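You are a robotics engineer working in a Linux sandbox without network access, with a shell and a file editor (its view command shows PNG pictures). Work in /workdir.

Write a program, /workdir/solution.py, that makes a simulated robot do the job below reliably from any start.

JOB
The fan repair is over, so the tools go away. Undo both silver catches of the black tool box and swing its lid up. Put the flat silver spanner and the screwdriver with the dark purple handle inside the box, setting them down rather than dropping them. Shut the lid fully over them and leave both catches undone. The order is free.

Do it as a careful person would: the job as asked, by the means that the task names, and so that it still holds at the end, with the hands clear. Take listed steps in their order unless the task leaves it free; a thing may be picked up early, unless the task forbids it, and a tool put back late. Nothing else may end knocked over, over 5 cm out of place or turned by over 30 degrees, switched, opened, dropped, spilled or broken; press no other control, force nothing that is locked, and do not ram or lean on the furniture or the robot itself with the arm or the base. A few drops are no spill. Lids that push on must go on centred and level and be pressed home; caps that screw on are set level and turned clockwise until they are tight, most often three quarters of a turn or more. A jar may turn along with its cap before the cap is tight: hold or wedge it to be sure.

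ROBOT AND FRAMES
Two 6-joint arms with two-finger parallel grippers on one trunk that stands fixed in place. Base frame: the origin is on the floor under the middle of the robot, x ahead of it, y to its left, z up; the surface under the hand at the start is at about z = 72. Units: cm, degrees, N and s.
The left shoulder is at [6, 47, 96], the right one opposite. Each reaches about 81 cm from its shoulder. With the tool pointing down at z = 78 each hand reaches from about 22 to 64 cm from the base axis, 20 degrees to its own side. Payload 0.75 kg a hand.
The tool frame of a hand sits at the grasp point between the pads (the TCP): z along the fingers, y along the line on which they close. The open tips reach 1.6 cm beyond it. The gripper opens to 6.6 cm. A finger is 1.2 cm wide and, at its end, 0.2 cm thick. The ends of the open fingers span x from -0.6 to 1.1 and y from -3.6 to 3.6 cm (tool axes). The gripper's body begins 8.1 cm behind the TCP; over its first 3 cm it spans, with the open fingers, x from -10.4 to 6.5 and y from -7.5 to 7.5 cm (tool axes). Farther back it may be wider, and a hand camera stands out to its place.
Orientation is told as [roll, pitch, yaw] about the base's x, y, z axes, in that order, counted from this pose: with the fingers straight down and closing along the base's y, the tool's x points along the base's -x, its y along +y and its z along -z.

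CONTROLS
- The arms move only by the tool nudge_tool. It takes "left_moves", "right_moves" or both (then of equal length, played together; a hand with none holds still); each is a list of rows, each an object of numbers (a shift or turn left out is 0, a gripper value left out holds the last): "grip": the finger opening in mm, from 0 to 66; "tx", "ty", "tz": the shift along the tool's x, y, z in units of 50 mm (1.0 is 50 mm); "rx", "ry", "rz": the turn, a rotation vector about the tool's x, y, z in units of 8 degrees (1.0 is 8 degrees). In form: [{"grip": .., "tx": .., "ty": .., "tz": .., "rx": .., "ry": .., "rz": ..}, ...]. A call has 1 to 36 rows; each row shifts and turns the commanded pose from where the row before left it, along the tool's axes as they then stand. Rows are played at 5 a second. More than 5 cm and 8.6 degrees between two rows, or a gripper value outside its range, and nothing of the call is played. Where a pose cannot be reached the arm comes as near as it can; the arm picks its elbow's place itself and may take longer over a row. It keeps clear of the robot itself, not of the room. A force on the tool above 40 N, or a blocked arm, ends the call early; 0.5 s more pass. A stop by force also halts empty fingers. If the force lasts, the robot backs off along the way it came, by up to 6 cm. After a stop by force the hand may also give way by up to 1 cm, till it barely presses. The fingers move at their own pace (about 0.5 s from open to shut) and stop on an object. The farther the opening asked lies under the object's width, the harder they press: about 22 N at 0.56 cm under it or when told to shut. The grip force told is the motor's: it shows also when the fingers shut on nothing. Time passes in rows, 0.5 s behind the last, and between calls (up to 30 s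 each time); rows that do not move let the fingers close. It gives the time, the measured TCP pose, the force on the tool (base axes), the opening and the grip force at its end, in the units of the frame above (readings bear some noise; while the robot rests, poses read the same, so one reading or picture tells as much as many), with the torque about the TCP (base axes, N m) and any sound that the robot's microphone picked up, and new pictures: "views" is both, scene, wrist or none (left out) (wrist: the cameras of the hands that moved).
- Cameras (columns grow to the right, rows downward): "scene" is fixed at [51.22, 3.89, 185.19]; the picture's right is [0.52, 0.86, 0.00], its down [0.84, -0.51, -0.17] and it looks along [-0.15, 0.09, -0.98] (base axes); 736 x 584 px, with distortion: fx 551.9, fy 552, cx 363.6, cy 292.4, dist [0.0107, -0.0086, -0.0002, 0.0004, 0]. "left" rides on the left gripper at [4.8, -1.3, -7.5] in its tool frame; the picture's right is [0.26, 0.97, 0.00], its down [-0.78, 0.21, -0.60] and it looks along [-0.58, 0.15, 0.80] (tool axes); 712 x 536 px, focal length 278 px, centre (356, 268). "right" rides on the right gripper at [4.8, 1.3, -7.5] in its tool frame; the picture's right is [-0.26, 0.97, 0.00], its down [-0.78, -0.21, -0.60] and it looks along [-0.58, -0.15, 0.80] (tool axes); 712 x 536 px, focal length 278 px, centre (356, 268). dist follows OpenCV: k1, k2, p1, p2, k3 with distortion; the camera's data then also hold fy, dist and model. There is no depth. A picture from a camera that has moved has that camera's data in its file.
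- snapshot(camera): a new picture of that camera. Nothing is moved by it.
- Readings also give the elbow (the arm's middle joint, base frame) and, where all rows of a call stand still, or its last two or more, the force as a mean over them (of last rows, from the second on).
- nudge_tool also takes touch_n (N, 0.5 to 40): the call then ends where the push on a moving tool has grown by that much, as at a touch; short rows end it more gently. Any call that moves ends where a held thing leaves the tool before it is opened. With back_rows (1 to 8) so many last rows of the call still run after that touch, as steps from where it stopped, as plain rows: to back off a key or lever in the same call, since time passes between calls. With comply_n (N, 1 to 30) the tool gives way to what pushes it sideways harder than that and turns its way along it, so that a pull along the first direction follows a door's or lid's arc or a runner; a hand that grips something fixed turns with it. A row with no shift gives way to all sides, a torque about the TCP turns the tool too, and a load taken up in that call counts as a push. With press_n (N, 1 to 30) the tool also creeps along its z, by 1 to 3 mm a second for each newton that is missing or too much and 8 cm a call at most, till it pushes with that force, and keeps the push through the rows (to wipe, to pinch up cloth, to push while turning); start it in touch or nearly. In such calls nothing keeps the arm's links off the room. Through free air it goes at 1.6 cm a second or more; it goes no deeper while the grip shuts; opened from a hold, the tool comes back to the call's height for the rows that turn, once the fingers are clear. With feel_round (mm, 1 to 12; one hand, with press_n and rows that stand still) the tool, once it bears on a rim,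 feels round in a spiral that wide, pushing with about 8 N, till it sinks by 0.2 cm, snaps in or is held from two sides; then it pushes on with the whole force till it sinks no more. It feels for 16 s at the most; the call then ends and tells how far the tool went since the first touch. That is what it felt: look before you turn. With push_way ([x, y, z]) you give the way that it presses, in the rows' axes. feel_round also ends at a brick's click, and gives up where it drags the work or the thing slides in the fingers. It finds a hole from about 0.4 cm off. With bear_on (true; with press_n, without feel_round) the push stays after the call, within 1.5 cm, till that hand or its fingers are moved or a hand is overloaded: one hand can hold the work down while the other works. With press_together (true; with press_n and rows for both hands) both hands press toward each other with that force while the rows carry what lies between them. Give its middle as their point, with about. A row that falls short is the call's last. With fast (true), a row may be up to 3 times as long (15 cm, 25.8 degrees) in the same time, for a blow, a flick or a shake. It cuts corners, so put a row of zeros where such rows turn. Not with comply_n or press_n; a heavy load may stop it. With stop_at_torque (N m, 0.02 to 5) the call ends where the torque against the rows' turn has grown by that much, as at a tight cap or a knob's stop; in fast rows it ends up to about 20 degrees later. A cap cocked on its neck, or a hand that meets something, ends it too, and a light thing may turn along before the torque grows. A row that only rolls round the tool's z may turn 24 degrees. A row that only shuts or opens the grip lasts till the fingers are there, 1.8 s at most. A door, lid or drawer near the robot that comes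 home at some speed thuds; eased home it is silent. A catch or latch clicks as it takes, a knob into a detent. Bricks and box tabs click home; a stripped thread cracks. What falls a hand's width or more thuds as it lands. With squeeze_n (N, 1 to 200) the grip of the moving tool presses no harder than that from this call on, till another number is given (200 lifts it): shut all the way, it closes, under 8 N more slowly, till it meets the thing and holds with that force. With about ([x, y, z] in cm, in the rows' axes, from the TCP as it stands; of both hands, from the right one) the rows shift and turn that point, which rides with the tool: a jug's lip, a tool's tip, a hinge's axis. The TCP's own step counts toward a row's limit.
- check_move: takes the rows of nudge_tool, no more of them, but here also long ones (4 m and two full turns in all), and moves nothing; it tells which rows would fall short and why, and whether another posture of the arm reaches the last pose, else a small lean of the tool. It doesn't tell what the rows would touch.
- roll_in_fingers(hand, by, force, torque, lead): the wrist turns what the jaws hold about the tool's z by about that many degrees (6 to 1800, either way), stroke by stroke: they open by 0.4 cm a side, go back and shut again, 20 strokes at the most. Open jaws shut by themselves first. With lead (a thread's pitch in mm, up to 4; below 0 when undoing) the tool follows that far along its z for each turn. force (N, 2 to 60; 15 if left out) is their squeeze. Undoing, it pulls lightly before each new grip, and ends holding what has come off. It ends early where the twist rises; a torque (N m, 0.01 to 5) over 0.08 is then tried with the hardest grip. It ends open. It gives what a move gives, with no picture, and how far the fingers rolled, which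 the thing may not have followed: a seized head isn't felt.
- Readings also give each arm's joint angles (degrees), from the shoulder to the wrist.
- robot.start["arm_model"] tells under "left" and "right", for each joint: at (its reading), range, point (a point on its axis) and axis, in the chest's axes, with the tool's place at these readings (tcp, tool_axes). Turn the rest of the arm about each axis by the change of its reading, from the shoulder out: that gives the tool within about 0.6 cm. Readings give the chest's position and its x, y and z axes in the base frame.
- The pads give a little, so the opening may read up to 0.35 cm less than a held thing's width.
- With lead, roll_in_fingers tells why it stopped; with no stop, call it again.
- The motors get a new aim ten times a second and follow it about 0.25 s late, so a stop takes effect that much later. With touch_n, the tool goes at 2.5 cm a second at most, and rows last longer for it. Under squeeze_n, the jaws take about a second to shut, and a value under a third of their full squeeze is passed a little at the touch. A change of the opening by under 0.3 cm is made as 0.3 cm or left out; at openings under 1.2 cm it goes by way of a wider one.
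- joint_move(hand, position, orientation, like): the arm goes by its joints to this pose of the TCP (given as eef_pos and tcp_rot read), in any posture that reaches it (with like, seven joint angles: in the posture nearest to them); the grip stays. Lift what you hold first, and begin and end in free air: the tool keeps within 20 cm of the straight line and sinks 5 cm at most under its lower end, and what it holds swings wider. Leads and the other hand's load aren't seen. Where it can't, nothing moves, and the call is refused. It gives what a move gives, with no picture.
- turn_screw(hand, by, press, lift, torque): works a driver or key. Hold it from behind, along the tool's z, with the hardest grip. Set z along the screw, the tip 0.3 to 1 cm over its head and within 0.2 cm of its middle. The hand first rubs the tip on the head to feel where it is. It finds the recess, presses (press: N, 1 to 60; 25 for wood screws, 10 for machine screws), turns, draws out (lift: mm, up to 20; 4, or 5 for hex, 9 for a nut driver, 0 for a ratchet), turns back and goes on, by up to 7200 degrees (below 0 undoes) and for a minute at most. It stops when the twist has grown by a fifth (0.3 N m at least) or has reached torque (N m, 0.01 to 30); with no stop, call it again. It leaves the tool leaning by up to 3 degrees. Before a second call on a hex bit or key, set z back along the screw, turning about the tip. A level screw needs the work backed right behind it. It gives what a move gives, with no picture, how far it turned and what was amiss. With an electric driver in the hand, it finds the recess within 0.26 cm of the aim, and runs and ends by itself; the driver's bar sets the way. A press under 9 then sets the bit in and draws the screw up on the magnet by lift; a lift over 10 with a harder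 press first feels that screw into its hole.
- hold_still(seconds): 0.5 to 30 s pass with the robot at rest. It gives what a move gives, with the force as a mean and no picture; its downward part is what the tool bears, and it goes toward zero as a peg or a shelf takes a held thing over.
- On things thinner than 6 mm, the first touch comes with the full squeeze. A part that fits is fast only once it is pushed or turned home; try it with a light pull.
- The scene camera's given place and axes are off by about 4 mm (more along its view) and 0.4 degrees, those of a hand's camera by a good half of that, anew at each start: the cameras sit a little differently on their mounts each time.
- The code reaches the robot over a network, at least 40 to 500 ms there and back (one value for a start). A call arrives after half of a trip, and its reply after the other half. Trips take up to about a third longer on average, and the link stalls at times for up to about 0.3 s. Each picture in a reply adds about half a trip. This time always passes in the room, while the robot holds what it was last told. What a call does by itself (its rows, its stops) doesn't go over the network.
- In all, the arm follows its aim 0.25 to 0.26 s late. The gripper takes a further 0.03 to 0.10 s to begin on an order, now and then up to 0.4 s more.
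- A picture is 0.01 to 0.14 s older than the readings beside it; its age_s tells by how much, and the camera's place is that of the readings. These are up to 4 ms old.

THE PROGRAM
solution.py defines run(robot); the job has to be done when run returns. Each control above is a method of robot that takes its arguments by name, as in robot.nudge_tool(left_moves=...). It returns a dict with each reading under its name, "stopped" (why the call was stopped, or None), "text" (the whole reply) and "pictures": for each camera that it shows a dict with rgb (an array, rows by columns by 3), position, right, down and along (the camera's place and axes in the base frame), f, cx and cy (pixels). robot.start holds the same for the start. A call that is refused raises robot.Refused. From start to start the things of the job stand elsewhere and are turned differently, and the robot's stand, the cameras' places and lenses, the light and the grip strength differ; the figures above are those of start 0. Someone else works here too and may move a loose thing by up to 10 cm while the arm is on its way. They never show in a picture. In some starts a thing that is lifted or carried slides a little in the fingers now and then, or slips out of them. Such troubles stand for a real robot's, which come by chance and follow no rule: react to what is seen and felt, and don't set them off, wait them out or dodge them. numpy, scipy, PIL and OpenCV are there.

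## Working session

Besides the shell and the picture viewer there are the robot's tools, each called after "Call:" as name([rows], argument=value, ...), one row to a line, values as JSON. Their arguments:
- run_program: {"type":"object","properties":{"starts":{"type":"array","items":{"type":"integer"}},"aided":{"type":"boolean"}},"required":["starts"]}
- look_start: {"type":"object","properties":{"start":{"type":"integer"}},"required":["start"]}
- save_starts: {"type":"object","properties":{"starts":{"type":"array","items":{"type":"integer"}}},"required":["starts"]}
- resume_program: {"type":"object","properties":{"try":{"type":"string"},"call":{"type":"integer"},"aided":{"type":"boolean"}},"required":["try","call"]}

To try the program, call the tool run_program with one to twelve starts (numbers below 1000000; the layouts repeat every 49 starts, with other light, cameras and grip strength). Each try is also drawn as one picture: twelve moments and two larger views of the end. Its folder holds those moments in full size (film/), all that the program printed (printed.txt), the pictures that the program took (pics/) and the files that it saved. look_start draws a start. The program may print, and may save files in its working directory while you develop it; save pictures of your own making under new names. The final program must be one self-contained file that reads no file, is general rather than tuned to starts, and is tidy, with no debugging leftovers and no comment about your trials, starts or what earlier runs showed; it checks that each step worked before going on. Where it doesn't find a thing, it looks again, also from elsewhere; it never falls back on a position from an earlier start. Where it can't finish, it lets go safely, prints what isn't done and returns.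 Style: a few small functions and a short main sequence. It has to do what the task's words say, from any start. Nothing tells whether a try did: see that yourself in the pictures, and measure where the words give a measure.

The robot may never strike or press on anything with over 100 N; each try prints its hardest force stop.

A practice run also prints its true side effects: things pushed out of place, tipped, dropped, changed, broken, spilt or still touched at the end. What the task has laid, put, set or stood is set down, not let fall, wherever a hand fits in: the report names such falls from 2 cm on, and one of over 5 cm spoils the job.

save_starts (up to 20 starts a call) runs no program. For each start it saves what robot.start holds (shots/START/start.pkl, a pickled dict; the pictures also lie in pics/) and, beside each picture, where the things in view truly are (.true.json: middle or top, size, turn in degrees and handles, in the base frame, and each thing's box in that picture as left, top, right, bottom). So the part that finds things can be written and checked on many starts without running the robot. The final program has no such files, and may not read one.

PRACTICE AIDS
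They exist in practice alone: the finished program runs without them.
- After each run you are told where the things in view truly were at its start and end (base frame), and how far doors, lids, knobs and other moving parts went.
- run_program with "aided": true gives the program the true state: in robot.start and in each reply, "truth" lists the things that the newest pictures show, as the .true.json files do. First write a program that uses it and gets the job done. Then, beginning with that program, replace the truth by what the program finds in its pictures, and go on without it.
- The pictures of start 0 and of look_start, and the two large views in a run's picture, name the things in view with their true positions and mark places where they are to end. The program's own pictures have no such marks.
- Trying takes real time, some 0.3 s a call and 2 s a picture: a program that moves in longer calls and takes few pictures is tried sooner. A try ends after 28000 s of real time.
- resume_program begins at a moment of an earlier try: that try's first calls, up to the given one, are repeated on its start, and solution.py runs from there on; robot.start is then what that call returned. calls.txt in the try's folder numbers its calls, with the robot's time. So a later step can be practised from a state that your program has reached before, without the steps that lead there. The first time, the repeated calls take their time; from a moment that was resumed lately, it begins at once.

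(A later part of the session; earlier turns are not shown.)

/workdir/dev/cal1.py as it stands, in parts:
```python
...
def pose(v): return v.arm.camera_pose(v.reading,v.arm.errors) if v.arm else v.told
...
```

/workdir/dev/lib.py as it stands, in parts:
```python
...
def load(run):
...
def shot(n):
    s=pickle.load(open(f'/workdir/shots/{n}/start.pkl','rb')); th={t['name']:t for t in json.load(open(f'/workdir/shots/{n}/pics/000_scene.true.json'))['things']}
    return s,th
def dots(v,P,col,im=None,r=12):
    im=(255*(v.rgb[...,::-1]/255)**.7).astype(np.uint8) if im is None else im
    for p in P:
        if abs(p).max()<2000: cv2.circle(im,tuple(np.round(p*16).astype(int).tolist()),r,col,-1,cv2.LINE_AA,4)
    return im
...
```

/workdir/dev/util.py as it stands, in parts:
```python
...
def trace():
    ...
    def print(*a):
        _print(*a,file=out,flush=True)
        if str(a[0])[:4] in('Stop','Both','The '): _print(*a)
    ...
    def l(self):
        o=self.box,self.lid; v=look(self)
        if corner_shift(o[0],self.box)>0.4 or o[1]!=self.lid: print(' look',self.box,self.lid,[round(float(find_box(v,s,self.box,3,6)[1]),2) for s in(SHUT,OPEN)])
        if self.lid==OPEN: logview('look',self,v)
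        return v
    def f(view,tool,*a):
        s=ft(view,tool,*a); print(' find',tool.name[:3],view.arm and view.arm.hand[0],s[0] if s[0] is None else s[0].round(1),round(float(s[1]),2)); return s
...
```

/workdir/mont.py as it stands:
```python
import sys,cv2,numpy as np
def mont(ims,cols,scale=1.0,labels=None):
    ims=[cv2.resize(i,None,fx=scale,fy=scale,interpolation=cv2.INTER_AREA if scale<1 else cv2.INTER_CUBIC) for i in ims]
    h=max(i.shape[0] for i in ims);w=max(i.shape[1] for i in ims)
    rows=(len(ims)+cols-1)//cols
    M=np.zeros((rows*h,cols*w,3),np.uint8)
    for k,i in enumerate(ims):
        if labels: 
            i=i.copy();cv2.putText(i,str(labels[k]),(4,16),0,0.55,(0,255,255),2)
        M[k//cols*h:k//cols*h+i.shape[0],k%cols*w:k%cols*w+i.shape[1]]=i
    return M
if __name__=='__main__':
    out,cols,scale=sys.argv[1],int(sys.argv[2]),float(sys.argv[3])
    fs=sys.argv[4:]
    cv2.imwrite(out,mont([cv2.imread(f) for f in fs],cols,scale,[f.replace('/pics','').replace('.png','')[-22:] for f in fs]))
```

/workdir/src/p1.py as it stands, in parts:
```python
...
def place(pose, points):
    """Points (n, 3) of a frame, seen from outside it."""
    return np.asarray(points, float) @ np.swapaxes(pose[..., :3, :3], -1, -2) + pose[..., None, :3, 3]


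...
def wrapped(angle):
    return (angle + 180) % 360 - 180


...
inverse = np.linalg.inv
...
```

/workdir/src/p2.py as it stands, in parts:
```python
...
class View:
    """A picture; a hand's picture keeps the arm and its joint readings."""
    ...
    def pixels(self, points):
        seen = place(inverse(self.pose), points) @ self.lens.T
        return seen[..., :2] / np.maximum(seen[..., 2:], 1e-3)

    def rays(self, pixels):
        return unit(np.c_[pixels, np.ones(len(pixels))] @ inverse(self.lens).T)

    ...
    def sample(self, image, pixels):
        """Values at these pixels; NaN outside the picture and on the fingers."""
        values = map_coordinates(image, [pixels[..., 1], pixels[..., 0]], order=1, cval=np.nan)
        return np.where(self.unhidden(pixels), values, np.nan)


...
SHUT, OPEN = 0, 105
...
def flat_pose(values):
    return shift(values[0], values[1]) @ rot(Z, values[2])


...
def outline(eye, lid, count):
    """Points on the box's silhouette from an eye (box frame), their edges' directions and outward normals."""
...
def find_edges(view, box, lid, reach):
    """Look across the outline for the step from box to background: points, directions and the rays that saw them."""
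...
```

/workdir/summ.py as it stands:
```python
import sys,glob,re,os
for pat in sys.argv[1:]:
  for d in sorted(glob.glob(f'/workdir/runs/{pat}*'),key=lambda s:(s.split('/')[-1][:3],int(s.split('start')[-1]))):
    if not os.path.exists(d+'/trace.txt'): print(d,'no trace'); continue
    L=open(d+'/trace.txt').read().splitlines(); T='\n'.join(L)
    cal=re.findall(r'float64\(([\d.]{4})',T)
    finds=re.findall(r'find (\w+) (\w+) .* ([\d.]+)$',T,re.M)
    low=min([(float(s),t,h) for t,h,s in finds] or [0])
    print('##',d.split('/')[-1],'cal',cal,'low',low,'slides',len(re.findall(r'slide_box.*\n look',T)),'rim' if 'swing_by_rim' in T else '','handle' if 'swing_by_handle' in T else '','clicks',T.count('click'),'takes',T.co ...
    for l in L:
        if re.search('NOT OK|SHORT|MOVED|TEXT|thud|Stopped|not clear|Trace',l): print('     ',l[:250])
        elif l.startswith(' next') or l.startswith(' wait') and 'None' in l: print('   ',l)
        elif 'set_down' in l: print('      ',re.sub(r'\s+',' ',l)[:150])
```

```bash
cd /workdir; python summ.py 047 | cut -c1-200 | grep -v "set_down\|next\|MOVED\|wait"; echo; grep -v "saved\|^ wait" runs/047_start110/trace.txt | cut -c1-150 | sed -n '/== undo the catches/,$p' | sed 's/l 100.0 r 100.0 //' | head -70; grep TEXT runs/047_start110/trace.txt | cut -c1-60,220-330
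```

```text
## 047_start51 cal ['0.68'] low (0.55, 'scr', 'None') slides 3 rim  clicks 2 takes 14 sets 5
      TEXT ['right_force: [1.8, 2.5, 1.2]', 'right_grip_force: 22.0', 'stopped in row 6 (right hand): the held thing left the tool; the commanded pose is now the measured one'] [ 64.  41.  79.   4.  5
         go_up r 490.8 err [ 0.1 -0.1 -6.6] gap 0.0 l 100.0 r 100.0 lid 105.0 box [47.9, -4.9, 78.1] -94.0 t0  NOT OK stopped in row 6 (right hand): the held thing left the tool; the commanded pose is
      TEXT ['right_force: [1.7, 3.5, 1.3]', 'right_grip_force: 21.9', 'stopped in row 6 (right hand): the held thing left the tool; the commanded pose is now the measured one'] [ 66.  41.  79.   2.  5
         go_up r 525.0 err [ 0.1  0.  -6.5] gap 0.0 l 100.0 r 100.0 lid 105.0 box [47.9, -4.9, 78.1] -94.0 t0  NOT OK stopped in row 6 (right hand): the held thing left the tool; the commanded pose is
         swing_by_rim r 738.1 err [ 0.  -0.2 -0.1] gap 6.6 l 100.0 r 100.0 lid -0.0 box [48.2, -4.9, 78.1] -93.0 t0 heard: thud 
## 047_start55 cal ['0.57'] low (0.43, 'scr', 'None') slides 5  handle clicks 2 takes 6 sets 3
## 047_start75 cal ['0.65'] low (0.68, 'scr', 'None') slides 5  handle clicks 2 takes 10 sets 4
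      TEXT ['left_force: [-1.9, 2.5, -1.0]', 'left_grip_force: 24.8', 'stopped in row 6 (left hand): the held thing left the tool; the commanded pose is now the measured one'] [ 39.  27. 105. -13.  47
         go_up l 589.5 err [ 0.1 -0.2 -5.9] gap 0.0 l 100.0 r 100.0 lid 105.0 box [50.7, -18.8, 78.1] 77.0 t0  NOT OK stopped in row 6 (left hand): the held thing left the tool; the commanded pose is 
## 047_start81 cal ['0.48'] low (0.42, 'scr', 'None') slides 0 rim  clicks 2 takes 4 sets 2
## 047_start104 cal ['0.64'] low (0.63, 'scr', 'None') slides 4  handle clicks 2 takes 6 sets 3
## 047_start110 cal ['0.55'] low (0.58, 'scr', 'None') slides 4  handle clicks 2 takes 14 sets 7
      TEXT ['left_force: [-4.0, 6.0, 12.6]', 'left_grip_force: 0.1', 'stopped in row 4 (left hand): the force on the tool passed its limit at 47 N (the readings are from after the stop); the commanded
      TEXT ['left_force: [0.2, 1.8, 14.7]', 'left_grip_force: 23.8', 'stopped in row 8 (left hand): the force on the tool passed its limit at 49 N (the readings are from after the stop); the commanded
         come_down l 720.9 err [ 0.4 -0.9  3.2] gap 2.75 ner [41.0, 3.0, 72.8] -56.0 t1 ver [40.0, -1.9, 76.8] -89.0 t25  NOT OK stopped in row 8 (left hand): the force on the tool passed its limit at
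         travel l 837.9 err [ 0.2 -0.2 -0.1] gap 5.51 ner [40.3, 2.8, 72.8] -55.0 t1 ver [43.3, -0.6, 74.3] -43.0 t33 heard: thud 
## 047_start114 cal ['0.53'] low (0.54, 'scr', 'None') slides 2  handle clicks 2 takes 6 sets 3
## 047_start118 cal ['0.50'] low (0.57, 'spa', 'None') slides 2  handle clicks 2 takes 14 sets 5
## 047_start122 cal ['0.57'] low (0.52, 'scr', 'None') slides 5  handle clicks 2 takes 8 sets 4
## 047_start127 cal ['0.47'] low (0.5, 'scr', 'None') slides 3  handle clicks 2 takes 6 sets 3

== undo the catches [45.74 -4.64 15.39]
 find spa None [25.9 26.6 84. ] 1.13
 find scr None [ 45.7  25.3 219. ] 0.6
   swing_by_handle l 405.6 err [-0.   0.1 -0. ] gap 2.23 lid -0.0 box [45.5, -4.9, 78.1] 105.0 t0  
   swing_by_handle l 413.1 err [ 0.7  0.6 -0.6] gap 2.21 lid 28.8 box [45.2, -4.7, 78.2] 105.0 t0  
   swing_by_handle l 420.7 err [0.7 0.6 0.1] gap 2.19 lid 68.7 box [45.0, -4.8, 78.1] 105.0 t0  
   swing_by_handle l 424.4 err [-0.1  0.   0.1] gap 2.23 lid 100.7 box [45.0, -5.0, 78.1] 106.0 t0  
   swing_by_handle l 425.7 err [-0.5 -0.2 -0.2] gap 5.51 lid 102.8 box [45.0, -5.0, 78.1] 106.0 t0  
 look [42.97 -5.48 18.82] 105 [0.59, 0.71]
== open the lid [42.97 -5.48 18.82]
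 find spa None [25.9 26.6 84. ] 1.1
 next spa l [ 10 180] 3 -> [41.8  3.7 72.4] 109 -10 11s
 find spa l [ 25.9  26.1 264. ] 1.18
   come_down l 467.0 err [-0.2  0.1  0.2] gap 3.25 ner [25.7, 26.4, 72.4] -95.0 t1 ver [45.3, 25.2, 73.3] -141.0 t30  
   take_up l 468.3 err [-0.   0.  -0.1] gap 3.3 ner [25.7, 26.4, 72.4] -95.0 t1 ver [45.3, 25.2, 73.3] -141.0 t30  
   take_up l 469.6 err [-0.1  0.  -0. ] gap 1.28 ner [25.6, 26.4, 72.4] -95.0 t0 ver [45.3, 25.2, 73.3] -141.0 t30  
   come_down l 493.5 err [-0.1 -0.1  0.2] gap 1.28 ner [25.7, 26.0, 72.4] -96.0 t1 ver [45.3, 25.2, 73.3] -141.0 t30  
   set_down l 495.6 err [-0.1 -0.  -0.1] gap 3.3 ner [25.7, 26.0, 72.4] -96.0 t1 ver [45.3, 25.2, 73.3] -141.0 t30  
 find spa None [25.9 26.1 84. ] 1.08
 next spa l [ 20 180] 3 -> [42.  -5.8 72.4] 78 -10 7s
 find spa l [25.7 26.4 84. ] 1.25
   come_down l 524.5 err [0.2 0.  0.1] gap 3.13 ner [25.7, 26.0, 72.4] -96.0 t1 ver [45.3, 25.2, 73.3] -141.0 t30  
   take_up l 525.8 err [ 0.1  0.  -0. ] gap 3.26 ner [25.7, 26.0, 72.4] -96.0 t1 ver [45.3, 25.2, 73.3] -141.0 t30  
   take_up l 527.1 err [ 0.2 -0.  -0. ] gap 1.26 ner [25.8, 26.0, 72.4] -96.0 t1 ver [45.3, 25.2, 73.3] -141.0 t30  
   come_down l 552.6 err [ 0.  -0.1  0.1] gap 1.26 ner [25.5, 25.9, 72.4] -96.0 t1 ver [45.3, 25.2, 73.3] -141.0 t30  
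TEXT ['left_force: [-4.0, 6.0, 12.6]', 'left_grip_force: 0.1', 'stopped in row 4 (left hand): the force on the tool passed its limit at 47 N (the read
   set_down l 554.2 err [-0.6  0.1  0.1] gap 3.04 ner [25.5, 25.9, 72.4] -96.0 t1 ver [45.3, 25.2, 73.3] -141.0 t30  NOT OK stopped in row 4 (left han
 find spa None [ 25.8  25.6 264. ] 1.09
 next spa l [20  0] 3 -> [42.  -5.8 72.4] 78 -10 7s
 find spa l [25.7 26.4 84. ] 1.71
   come_down l 583.6 err [-0.2 -0.1  0.1] gap 3.25 ner [25.5, 25.9, 72.4] -96.0 t1 ver [45.3, 25.2, 73.3] -141.0 t30  
   take_up l 584.9 err [-0.  -0.1 -0. ] gap 3.3 ner [25.5, 25.9, 72.4] -96.0 t1 ver [45.3, 25.2, 73.3] -141.0 t30  
   take_up l 586.2 err [-0.  -0.1  0. ] gap 1.26 ner [25.4, 25.9, 72.4] -96.0 t1 ver [45.3, 25.2, 73.3] -141.0 t30  
   come_down l 615.1 err [-0.  -0.1  0.3] gap 1.26 ner [25.5, 25.9, 72.4] -95.0 t1 ver [45.3, 25.2, 73.3] -141.0 t30  
   set_down l 617.0 err [ 0.1 -0.1 -0. ] gap 3.33 ner [25.5, 25.9, 72.4] -95.0 t1 ver [45.3, 25.2, 73.3] -141.0 t30  
 find spa None [ 25.6  25.7 264. ] 1.07
 next spa l [ 10 180] 3 -> [41.1  3.3 72.4] 123 0 8s
 find spa l [ 25.6  25.7 264. ] 1.21
   come_down l 647.7 err [-0.1 -0.   0.1] gap 3.23 ner [25.5, 25.9, 72.4] -95.0 t1 ver [45.3, 25.2, 73.3] -141.0 t30  
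   take_up l 649.0 err [ 0.  0. -0.] gap 3.25 ner [25.5, 25.9, 72.4] -95.0 t1 ver [45.3, 25.2, 73.3] -141.0 t30  
   take_up l 650.3 err [ 0.   0.1 -0. ] gap 1.28 ner [25.4, 25.9, 72.4] -95.0 t1 ver [45.3, 25.2, 73.3] -141.0 t30  
   come_down l 664.9 err [ 0.3 -0.3  0.4] gap 1.28 ner [40.9, 3.1, 72.8] -56.0 t1 ver [45.3, 25.2, 73.3] -141.0 t30  
   set_down l 667.0 err [ 0.1 -0.2  0. ] gap 3.3 ner [40.9, 3.1, 72.8] -56.0 t1 ver [45.3, 25.2, 73.3] -141.0 t30  
 find spa l [ 41.4   2.8 303. ] 1.21
 find scr None [ 45.7  25.3 219. ] 0.58
 next scr l [0 0] 0 -> [40.1 -0.2 72.4] -85 0 6s
 find scr l [ 45.7  25.7 219. ] 1.25
   come_down l 702.3 err [ 0.4 -0.   0.4] gap 4.4 ner [40.9, 3.1, 72.8] -56.0 t1 ver [45.3, 25.2, 73.3] -141.0 t30  
   take_up l 703.6 err [ 0.2 -0.  -0. ] gap 4.4 ner [40.9, 3.1, 72.8] -56.0 t1 ver [45.3, 25.2, 73.3] -141.0 t30  
   take_up l 704.9 err [ 0.1 -0.   0.1] gap 2.84 ner [40.9, 3.1, 72.8] -56.0 t1 ver [45.4, 25.0, 73.5] -142.0 t29  
TEXT ['left_force: [0.2, 1.8, 14.7]', 'left_grip_force: 23.8', 'stopped in row 8 (left hand): the force on the tool passed its limit at 49 N (the read
   come_down l 720.9 err [ 0.4 -0.9  3.2] gap 2.75 ner [41.0, 3.0, 72.8] -56.0 t1 ver [40.0, -1.9, 76.8] -89.0 t25  NOT OK stopped in row 8 (left hand
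   come_down l 734.2 err [ 0.2 -0.3  0.3] gap 2.75 ner [41.0, 3.0, 72.8] -56.0 t1 ver [45.1, 24.8, 73.3] -142.0 t24  
   set_down l 736.6 err [ 0.1 -0.2  0. ] gap 4.45 ner [41.0, 3.0, 72.8] -56.0 t1 ver [45.1, 24.9, 73.3] -142.0 t30  
 find scr None [ 45.7  25.  219. ] 0.58
 next scr l [0 0] 0 -> [42.9  0.7 72.4] -40 0 5s
 find scr l [ 45.5  25.2 219. ] 1.29
   come_down l 767.5 err [ 0.4 -0.   0.2] gap 4.44 ner [41.0, 3.0, 72.8] -56.0 t1 ver [45.1, 24.9, 73.3] -142.0 t30  
   take_up l 768.8 err [ 0. -0. -0.] gap 4.44 ner [41.0, 3.0, 72.8] -56.0 t1 ver [45.1, 24.9, 73.3] -142.0 t30  
   take_up l 770.6 err [ 0.1 -0.1  0.1] gap 2.77 ner [41.0, 3.0, 72.8] -56.0 t1 ver [45.3, 24.7, 73.3] -142.0 t30  
   come_down l 787.5 err [ 1.  -0.4  1.3] gap 2.75 ner [40.9, 3.0, 72.8] -56.0 t1 ver [43.8, -0.3, 74.9] -41.0 t29  
   set_down l 789.9 err [ 0.2 -0.  -0.1] gap 4.28 ner [40.6, 2.8, 72.8] -56.0 t1 ver [43.6, -0.8, 74.3] -41.0 t35  
 find scr l [ 44.   -0.7 318. ] 1.33
 look [42.6 -5.9 19.9] 105 [0.58, 0.67]
== put the tools in [42.6 -5.9 19.9]
   swing_by_handle l 827.0 err [ 0.1  0.  -0.1] gap 0.0 lid 105.0 box [44.5, -5.3, 78.1] 107.0 t0  
   swing_by_handle l 828.3 err [ 0.1  0.1 -0.1] gap 5.51 lid 105.0 box [44.5, -5.3, 78.1] 107.0 t0  
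   travel l 837.9 err [ 0.2 -0.2 -0.1] gap 5.51 ner [40.3, 2.8, 72.8] -55.0 t1 ver [43.3, -0.6, 74.3] -43.0 t33 heard: thud 
 look [44.66 -4.94 17.2 ] 0 [0.83, 0.27]
   slide_box r 855.8 err [-0.2  0.1  0.1] gap 6.56 lid -0.0 box [45.0, -5.0, 78.1] 104.0 t0  
TEXT ['left_force: [-4.0, 6.0, 12.6]', 'left_grip_force: 0.1 one'] [  32.   23.  141.   63.   23. -124.]
TEXT ['left_force: [0.2, 1.8, 14.7]', 'left_grip_force: 23.8 one'] [ 52.  53.  62.   1.  63. -37.]
```

```bash
cd /workdir; cat > dev/t52.py <<'E'
exec(open('/workdir/dev/lib.py').read())
def mkview(l):
    v=View.__new__(View); v.arm=None; v.rgb=l['rgb']; v.lens=l['lens']; v.pose=l['pose']
    v.logs = np.log(cv2.GaussianBlur(v.rgb.astype(np.float32), (0, 0), 0.7) + 4)
    v.warmth, v.light = v.logs[..., 0] - v.logs[..., 2], v.logs.mean(-1); return v
def draw(v,box,col,im=None):
    B=flat_pose(box); eye=place(inverse(B),v.pose[None,:3,3])[0]
    return dots(v,v.pixels(place(B,outline(eye,OPEN,12)[0])),col,im,10)
def crop(v,im,box,r=120):
    c=v.pixels(np.array([[*box[:2],88]]))[0].astype(int); im=cv2.copyMakeBorder(im,200,200,200,200,0)
    return cv2.resize(im[c[1]+200-r:c[1]+200+r,c[0]+200-r:c[0]+200+r],None,fx=2.6,fy=2.6,interpolation=cv2.INTER_CUBIC)
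if __name__=='__main__':
    L=[l for l in pickle.load(open('runs/047_start110/views.pkl','rb')) if l['tag']=='look']; l=L[0]; v=mkview(l)
    true=np.array([45.25,-4.7,16.2])
    a=draw(v,true,(0,255,0),draw(v,l['box'],(0,0,255)))
    w=np.uint8(np.clip((v.warmth+0.3*v.light-1)*170,0,255)); w=cv2.cvtColor(w,cv2.COLOR_GRAY2BGR)
    cv2.imwrite('v/a.png',np.hstack([crop(v,a,true),crop(v,w,true)]))
E
python dev/t52.py
```

```text
(no output)
```

View /workdir/v/a.png

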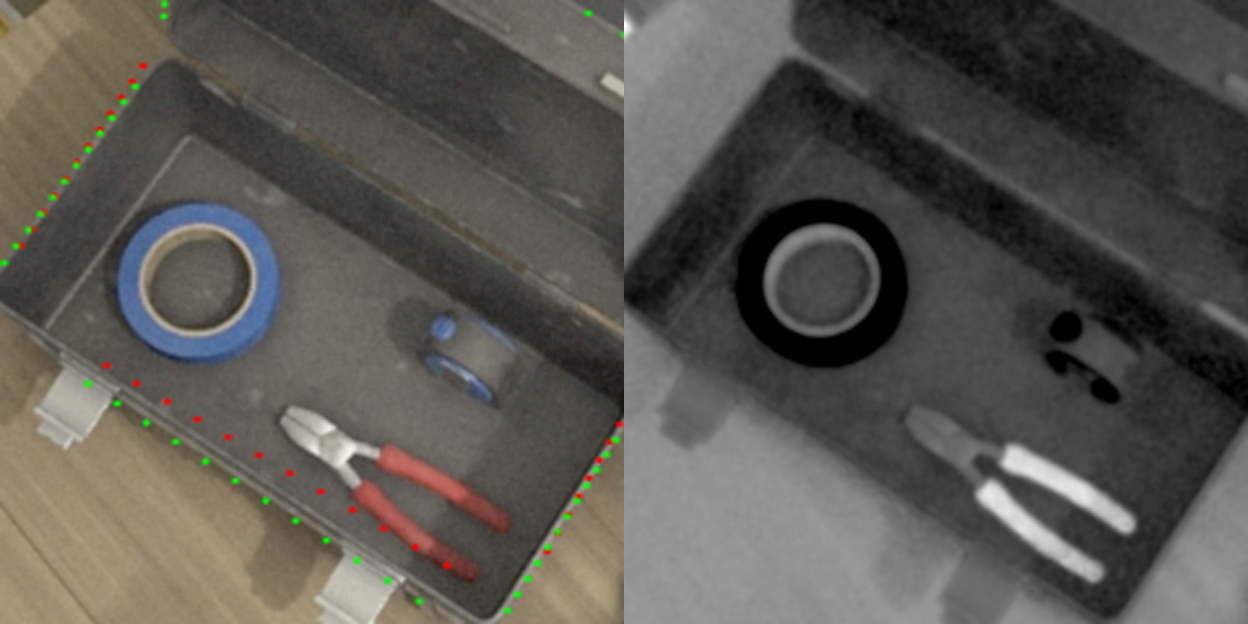

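```bash
cd /workdir; ls runs/047_start110/pics | sed -n 1,6p; cat > dev/mkopen.py <<'E'
exec(open('/workdir/dev/t52.py').read().split("if __name__")[0])
import re
D=[]
for d in sorted(glob.glob('runs/0[34]*')):
    if not os.path.exists(d+'/views.pkl') or not os.path.exists(d+'/trace.txt') or not os.path.exists(d+'/s0.pkl'): continue
    try: L=[l for l in pickle.load(open(d+'/views.pkl','rb')) if l['tag']=='look']
    except Exception as e: continue
    if not L: continue
    T=open(d+'/trace.txt').read().splitlines(); s0=st(d+'/s0.pkl'); n=int(d.split('start')[1])%49
    _,th=shot(n); t0=th['tool box']; t0=np.array([*t0['centre'][:2],t0['yaw']-90.]); off=s0['box']-t0; off[2]=wrapped(off[2])
    tr=None; est=s0['box']
    for l in T:
        m=re.search(r'lid (\S+) box \[(\S+), (\S+), \S+\] (\S+) t',l)
        if m: tr=np.array([float(m[2]),float(m[3]),float(m[4])-90]); ang=float(m[1])
        m=re.match(r' look \[(.*)\] (\d+)',l)
        if m and m[2]=='105': break
        if m: est=np.array(m[1].split(),float)
    if tr is None: continue
    exp=tr+off; exp[2]=est[2]+wrapped(exp[2]-est[2])
    D.append(dict(name=d[5:],first=L[0],last=L[-1],prior=est,exp=exp,ang=ang))
pickle.dump(D,open('open.pkl','wb')); print(len(D))
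for x in D:
    e=(inverse(flat_pose(x['exp']))@flat_pose(x['first']['box']))[:2,3]; a=wrapped(x['first']['box'][2]-x['exp'][2])
    if abs(e).max()>0.45 or abs(a)>1.2: print(x['name'],x['exp'].round(1),x['ang'],e.round(2),round(a,1))
E
python dev/mkopen.py
```

```text
000_left.json
000_left.png
000_right.json
000_right.png
000_scene.json
000_scene.png
78
032_start7 [ 44.8 -16.7 182.7] 105.0 [-0.35  0.85] 0.1
033_start16 [47.8 -2.9 16.4] 101.8 [0.04 2.  ] 1.0
036_start20 [ 41.4 -26.4 -55.1] -0.0 [-0.05  0.53] 0.2
038_start26 [ 49.8 -19.1  -3.8] -0.0 [0.99 0.89] -8.7
043_start26 [ 49.  -18.4  -8.7] -0.0 [1.91 0.54] -4.8
047_start110 [45.2 -4.7 15.9] 102.8 [-2.38 -0.17] 2.9
047_start118 [ 42.6 -27.1 -59.5] -0.0 [1.68 0.52] -2.8
047_start55 [46.1 -7.7 11.4] 103.0 [-0.46 -0.21] 0.2
047_start75 [ 49.2 -18.5  -8.8] -0.0 [1.57 0.64] -4.0
```

```bash
cd /workdir; for r in 047_start75 047_start118 043_start26; do echo "## $r"; grep "slide_box\|^ look\|swing\|^==" runs/$r/trace.txt | cut -c1-140 | sed 's/err \[.*\] gap [0-9.]* //' | head -24; done; echo; grep -B5 -m1 "look.*105" runs/033_start16/trace.txt | cut -c1-150
```

```text
## 047_start75
== find the box [ 48.82 -18.62  -3.78]
== find the tools [ 48.77 -18.61  -3.9 ]
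== clear the tools out of the way [ 48.76 -18.61  -3.9 ]
   slide_box r 220.2 l 0.0 r 0.0 lid -0.0 box [47.8, -19.2, 78.1] 83.0 t0  
   slide_box r 223.5 l 0.0 r 0.0 lid -0.0 box [47.8, -19.2, 78.1] 83.0 t0  
 look [ 47.93 -18.71  -7.16] 0 [0.89, 0.27]
MOVED tool box [ 47.8 -19.2  78.1] [ 38.9 -19.2  78.1] slide_box 265.7
   slide_box r 265.7 l 100.0 r 0.0 lid -0.0 box [38.9, -19.2, 78.1] 64.0 t0  
   slide_box r 270.6 l 100.0 r 0.0 lid -0.0 box [38.9, -19.2, 78.1] 64.0 t0  
 look [ 39.11 -18.72 -26.24] 0 [0.77, 0.32]
MOVED tool box [ 38.9 -19.2  78.1] [ 48.1 -19.1  78.1] slide_box 313.3
   slide_box r 313.3 l 100.0 r 100.0 lid -0.0 box [48.1, -19.1, 78.1] 84.0 t0  
   slide_box r 318.2 l 100.0 r 100.0 lid -0.0 box [48.1, -19.1, 78.1] 84.0 t0  
 look [ 48.25 -18.56  -5.92] 0 [0.89, 0.27]
== undo the catches [ 48.25 -18.56  -5.91]
   slide_box r 392.3 l 100.0 r 100.0 lid -0.0 box [50.9, -18.8, 78.1] 77.0 t0  
   slide_box r 395.8 l 100.0 r 100.0 lid -0.0 box [50.9, -18.8, 78.1] 77.0 t0  
 look [ 51.02 -18.26 -12.74] 0 [0.88, 0.31]
   swing_by_handle r 438.0 l 100.0 r 100.0 lid -0.0 box [50.7, -18.8, 78.1] 77.0 t0  
   swing_by_handle r 445.4 l 100.0 r 100.0 lid 42.2 box [50.7, -18.8, 78.1] 77.0 t0  
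   swing_by_handle r 452.9 l 100.0 r 100.0 lid 94.1 box [50.7, -18.8, 78.1] 77.0 t0  
   swing_by_handle r 454.8 l 100.0 r 100.0 lid 103.4 box [50.7, -18.8, 78.1] 77.0 t0  
   swing_by_handle r 456.1 l 100.0 r 100.0 lid 104.3 box [50.7, -18.8, 78.1] 77.0 t0  
== open the lid [ 50.87 -18.12 -12.74]
## 047_start118
== find the box [ 42.14 -26.55 -55.52]
== find the tools [ 42.15 -26.53 -54.91]
== clear the tools out of the way [ 42.13 -26.54 -54.92]
== undo the catches [ 42.12 -26.56 -54.93]
   slide_box r 425.5 l 100.0 r 100.0 lid -0.0 box [44.4, -28.5, 78.1] 28.0 t0  
   slide_box r 429.2 l 100.0 r 100.0 lid -0.0 box [44.4, -28.5, 78.1] 28.0 t0  
 look [ 43.97 -28.48 -62.14] 0 [0.71, 0.28]
   swing_by_handle r 577.1 l 100.0 r 100.0 lid -0.0 box [44.4, -28.5, 78.1] 28.0 t0  
   swing_by_handle r 584.6 l 100.0 r 100.0 lid 12.5 box [44.3, -28.5, 78.1] 28.0 t0  
   swing_by_handle r 592.2 l 100.0 r 100.0 lid 80.5 box [44.2, -28.5, 78.1] 29.0 t0  
   swing_by_handle r 595.1 l 100.0 r 100.0 lid 101.1 box [44.2, -28.5, 78.1] 29.0 t0  
   swing_by_handle r 596.5 l 100.0 r 100.0 lid 103.3 box [44.2, -28.5, 78.1] 29.0 t0  
== open the lid [ 43.94 -28.24 -62.31]
== put the tools in [ 43.93 -28.23 -62.32]
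   swing_by_handle r 735.5 l 100.0 r 100.0 lid 101.2 box [44.2, -28.4, 78.1] 29.0 t0  
   swing_by_handle r 743.1 l 100.0 r 100.0 lid 28.4 box [44.2, -28.4, 78.1] 29.0 t0  
   swing_by_handle r 750.6 l 100.0 r 100.0 lid -0.0 box [44.0, -28.6, 78.1] 29.0 t0  
   swing_by_handle r 753.8 l 100.0 r 100.0 lid -0.0 box [44.0, -28.6, 78.1] 29.0 t0  
   swing_by_handle r 755.1 l 100.0 r 100.0 lid -0.0 box [44.1, -28.6, 78.1] 29.0 t0  
 look [ 43.64 -28.54 -61.8 ] 0 [0.71, 0.27]
MOVED spanner [ 42.5 -24.5  72.8] [ 41.4 -23.1  72.8] slide_box 778.3
MOVED cross-head screwdriver [ 50.4 -24.7  74.2] [ 49.3 -22.8  74.2] slide_box 778.3
MOVED tape measure [ 48.4 -19.6  75.7] [ 46.9 -17.8  75.7] slide_box 778.3
MOVED pliers [ 52.7 -27.9  73.2] [ 51.8 -25.9  73.2] slide_box 778.3
## 043_start26
== find the box [ 48.8  -18.58  -3.7 ]
== find the tools [ 48.79 -18.58  -3.76]
== clear the tools out of the way [ 48.79 -18.58  -3.68]
   slide_box r 228.4 l 0.0 r 0.0 lid -0.0 box [47.7, -19.0, 78.1] 83.0 t0  
   slide_box r 231.8 l 0.0 r 0.0 lid -0.0 box [47.7, -19.0, 78.1] 83.0 t0  
 look [ 47.89 -18.52  -7.21] 0 [0.9, 0.28]
MOVED tool box [ 47.7 -19.   78.1] [ 38.8 -19.3  78.1] slide_box 281.0
   slide_box r 281.0 l 100.0 r 0.0 lid -0.0 box [38.8, -19.3, 78.1] 63.0 t0  
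   slide_box r 286.0 l 100.0 r 0.0 lid -0.0 box [38.8, -19.3, 78.1] 63.0 t0  
 look [ 39.04 -18.78 -27.56] 0 [0.84, 0.32]
MOVED tool box [ 38.8 -19.3  78.1] [ 47.7 -19.2  78.1] slide_box 332.7
   slide_box r 332.7 l 100.0 r 100.0 lid -0.0 box [47.7, -19.2, 78.1] 83.0 t0  
   slide_box r 337.8 l 100.0 r 100.0 lid -0.0 box [48.0, -19.2, 78.1] 84.0 t0  
 look [ 48.17 -18.71  -6.24] 0 [0.89, 0.26]
== undo the catches [ 48.15 -18.71  -6.31]
   slide_box r 401.8 l 100.0 r 100.0 lid -0.0 box [50.8, -18.8, 78.1] 77.0 t0  
   slide_box r 405.3 l 100.0 r 100.0 lid -0.0 box [50.8, -18.8, 78.1] 77.0 t0  
 look [ 51.07 -18.24 -13.46] 0 [0.87, 0.3]
   swing_by_handle r 445.4 l 100.0 r 100.0 lid -0.0 box [50.8, -18.8, 78.1] 77.0 t0  
   swing_by_handle r 453.0 l 100.0 r 100.0 lid 43.3 box [50.7, -18.8, 78.1] 77.0 t0  
   swing_by_handle r 460.2 l 100.0 r 100.0 lid 101.9 box [50.7, -18.8, 78.1] 77.0 t0  
   swing_by_handle r 461.5 l 100.0 r 100.0 lid 103.9 box [50.7, -18.8, 78.1] 77.0 t0  
== open the lid [ 50.98 -18.14 -13.45]
== put the tools in [ 50.96 -18.14 -13.41]

   swing_by_handle l 354.4 err [-0.1  0.  -0.1] gap 2.21 l 100.0 r 100.0 lid 0.2 box [47.9, -3.0, 78.1] 107.0 t0  
   swing_by_handle l 361.8 err [ 0.8  0.5 -0.7] gap 2.21 l 100.0 r 100.0 lid 33.3 box [47.6, -2.7, 78.1] 107.0 t0  
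   swing_by_handle l 369.2 err [0.5 0.3 0.3] gap 2.21 l 100.0 r 100.0 lid 88.6 box [47.5, -2.9, 78.1] 107.0 t0  
   swing_by_handle l 371.0 err [0.  0.  0.2] gap 2.21 l 100.0 r 100.0 lid 99.6 box [47.5, -2.9, 78.1] 107.0 t0  
   swing_by_handle l 372.2 err [-0.3 -0.2 -0.2] gap 5.47 l 100.0 r 100.0 lid 101.8 box [47.5, -2.9, 78.1] 107.0 t0  
 look [47.28 -0.95 17.4 ] 105 [0.63, 0.64]
```

```bash
cd /workdir; python - <<'E'
s=open('dev/mkopen.py').read()
s=s.replace("if m and m[2]=='105': break","if m and m[2]=='105' or tr is not None and ang>95 and l.startswith((' find','==')): break")
open('dev/mkopen.py','w').write(s)
E
python dev/mkopen.py; cat > dev/t53.py <<'E'
exec(open('/workdir/dev/t52.py').read().split("if __name__")[0])
D=pickle.load(open('open.pkl','rb'))
for x in D: x['v']=mkview(x['first'])
def evaluate(f,tag,show=0.6):
    E=[]
    for x in D:
        b,sh=f(x['v'],OPEN,x['prior'],12,36)
        e=np.r_[(inverse(flat_pose(x['exp']))@flat_pose(b))[:2,3],wrapped(b[2]-x['exp'][2]),sh]; E.append(e)
    E=np.array(E); rev=np.array([abs(wrapped(x['exp'][2]))<90 for x in D])
    print(tag,'rms norm',np.sqrt((E[~rev,:3]**2).mean(0)),'rev',np.sqrt((E[rev,:3]**2).mean(0)),rev.sum(),'min share',E[:,3].min().round(2))
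    print('    ',[(x['name'],e[:3].round(1).tolist()) for x,e in zip(D,E) if abs(e[:2]).max()>show or abs(e[2])>1.5],flush=True)
if __name__=='__main__':
    evaluate(find_box,'now')
    R=[x for x in D if abs(wrapped(x['exp'][2]))<90]; ims=[]
    for x in R[-12:]:
        v=x['v']; B=flat_pose(x['exp']); P,Ed,rays=find_edges(v,B,OPEN,4); px=(rays/rays[:,2:])@v.lens.T
        im=draw(v,x['exp'],(0,255,0)); im=dots(v,px[P[:,2]>73,:2],(0,0,255),im,16); im=dots(v,px[P[:,2]<73,:2],(255,0,255),im,16)
        c=v.pixels(place(B,[(-9,0,92)]))[0].astype(int); im=cv2.copyMakeBorder(im,200,200,200,200,0); ims.append(im[c[1]+25:c[1]+375,c[0]+25:c[0]+375])
    cv2.imwrite('v/a.png',np.vstack([np.hstack(ims[i:i+4]) for i in (0,4,8)]))
E
python dev/t53.py
```

```text
78
032_start7 [ 44.8 -16.7 182.7] 105.0 [-0.35  0.85] 0.1
033_start16 [47.8 -2.9 16.4] 101.8 [0.04 2.  ] 1.0
047_start110 [45.2 -4.7 15.9] 102.8 [-2.38 -0.17] 2.9
047_start55 [46.1 -7.7 11.4] 103.0 [-0.46 -0.21] 0.2
now rms norm [0.12 0.18 0.42] rev [0.5  0.44 0.67] 25 min share 0.64
     [('032_start7', [-0.4, 0.8, 0.0]), ('033_start16', [0.0, 2.0, 1.0]), ('047_start110', [-2.3, -0.2, 2.8])]
```

View /workdir/v/a.png

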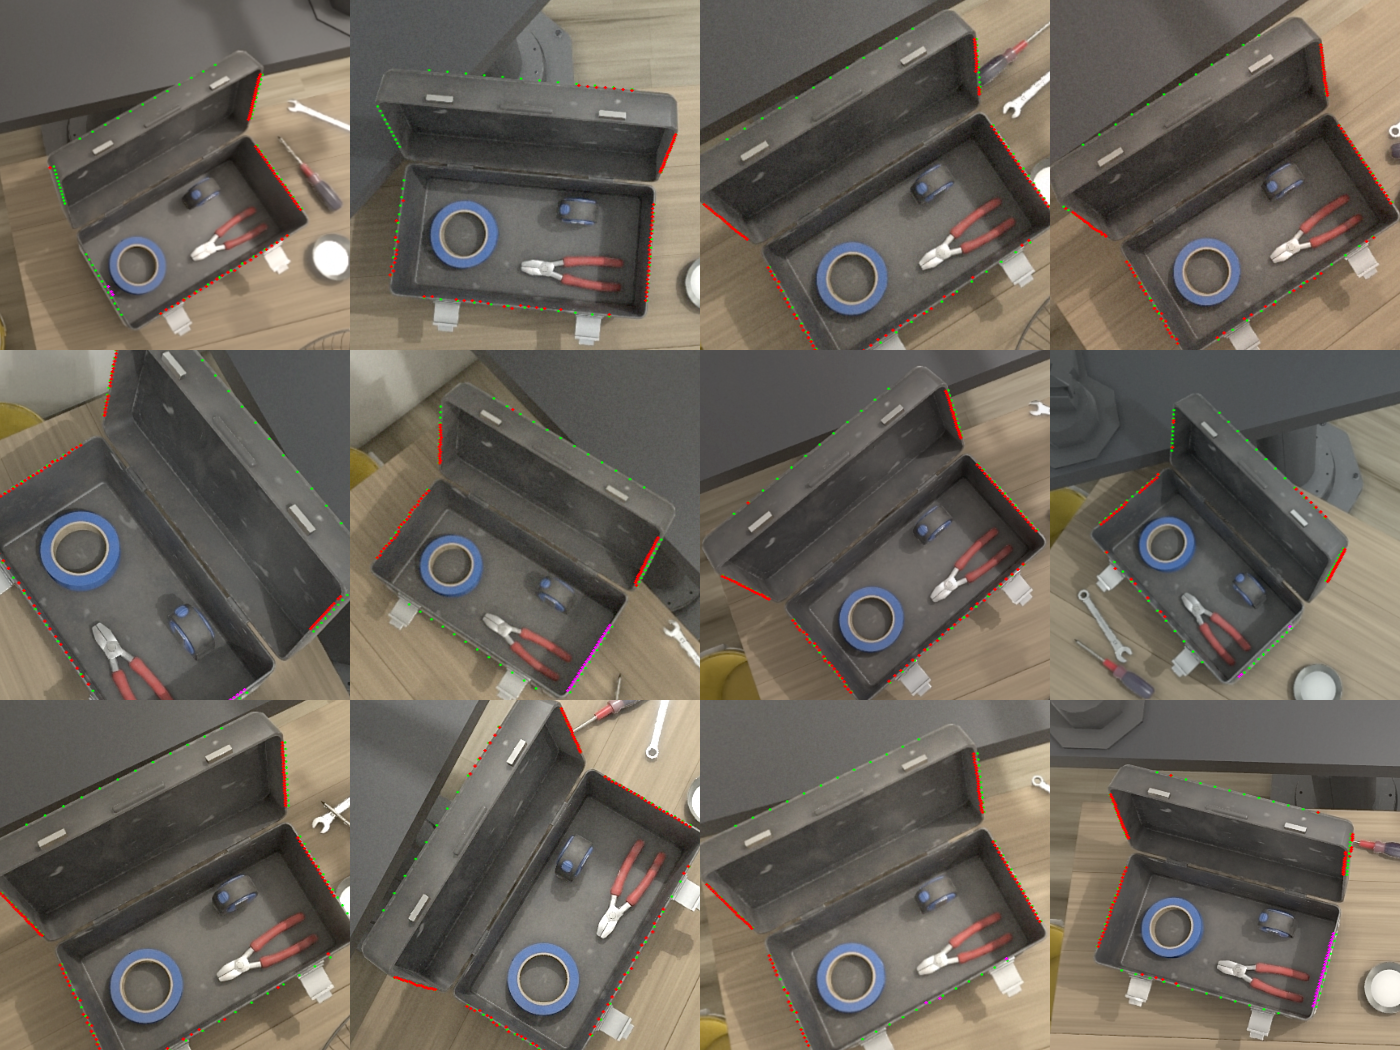

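```bash
cd /workdir; cat > dev/t54.py <<'E'
exec(open('/workdir/dev/t53.py').read().split("if __name__")[0])
x,y=np.meshgrid(np.arange(9,17.01,.05),np.arange(-4,4.01,.05)); A=[]
for d in D:
    if d['name'] in('032_start7','033_start16','047_start110'): continue
    v=d['v']
    for s in(-1,1):
        P=np.stack([x,y+s*11.2,82.3-(x-10.7)*.176],-1); px=v.pixels(place(flat_pose(d['first']['box']),P))
        A.append([v.sample(v.warmth+.3*v.light,px),v.sample(v.light,px)])
A=np.array(A); A-=np.nanmean(A[...,-10:],axis=(2,3),keepdims=True); M=np.nanmedian(A,0)
print('along x',np.c_[x[0],M[0,75:86].mean(0),M[0,108]][40::4].round(2).tolist())
print('across at 12.5',np.c_[y[:,0],M[0,:,70]][24:-24:4].round(2).tolist())
print('across at 14.7',np.c_[y[:,0],M[0,:,114]][40:-40:4].round(2).tolist())
print('step pct',np.nanpercentile(A[:,0,70:90,60:80].mean((1,2)),[0,5,25,50,75,95,100]))
cv2.imwrite('v/a.png',cv2.resize(np.uint8(np.clip(np.hstack([M[0],M[1]])*250+150,0,255)),None,fx=2,fy=2))
E
python dev/t54.py
```

```text
Traceback (most recent call last):
  File "/workdir/dev/t54.py", line 1, in <module>
    exec(open('/workdir/dev/t53.py').read().split("if __name__")[0])
    ~~~~^^^^^^^^^^^^^^^^^^^^^^^^^^^^^^^^^^^^^^^^^^^^^^^^^^^^^^^^^^^^
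  File "<string>", line 1
    exec(open('/workdir/dev/t52.py').read().split("
                                                  ^
SyntaxError: unterminated string literal (detected at line 1)
```

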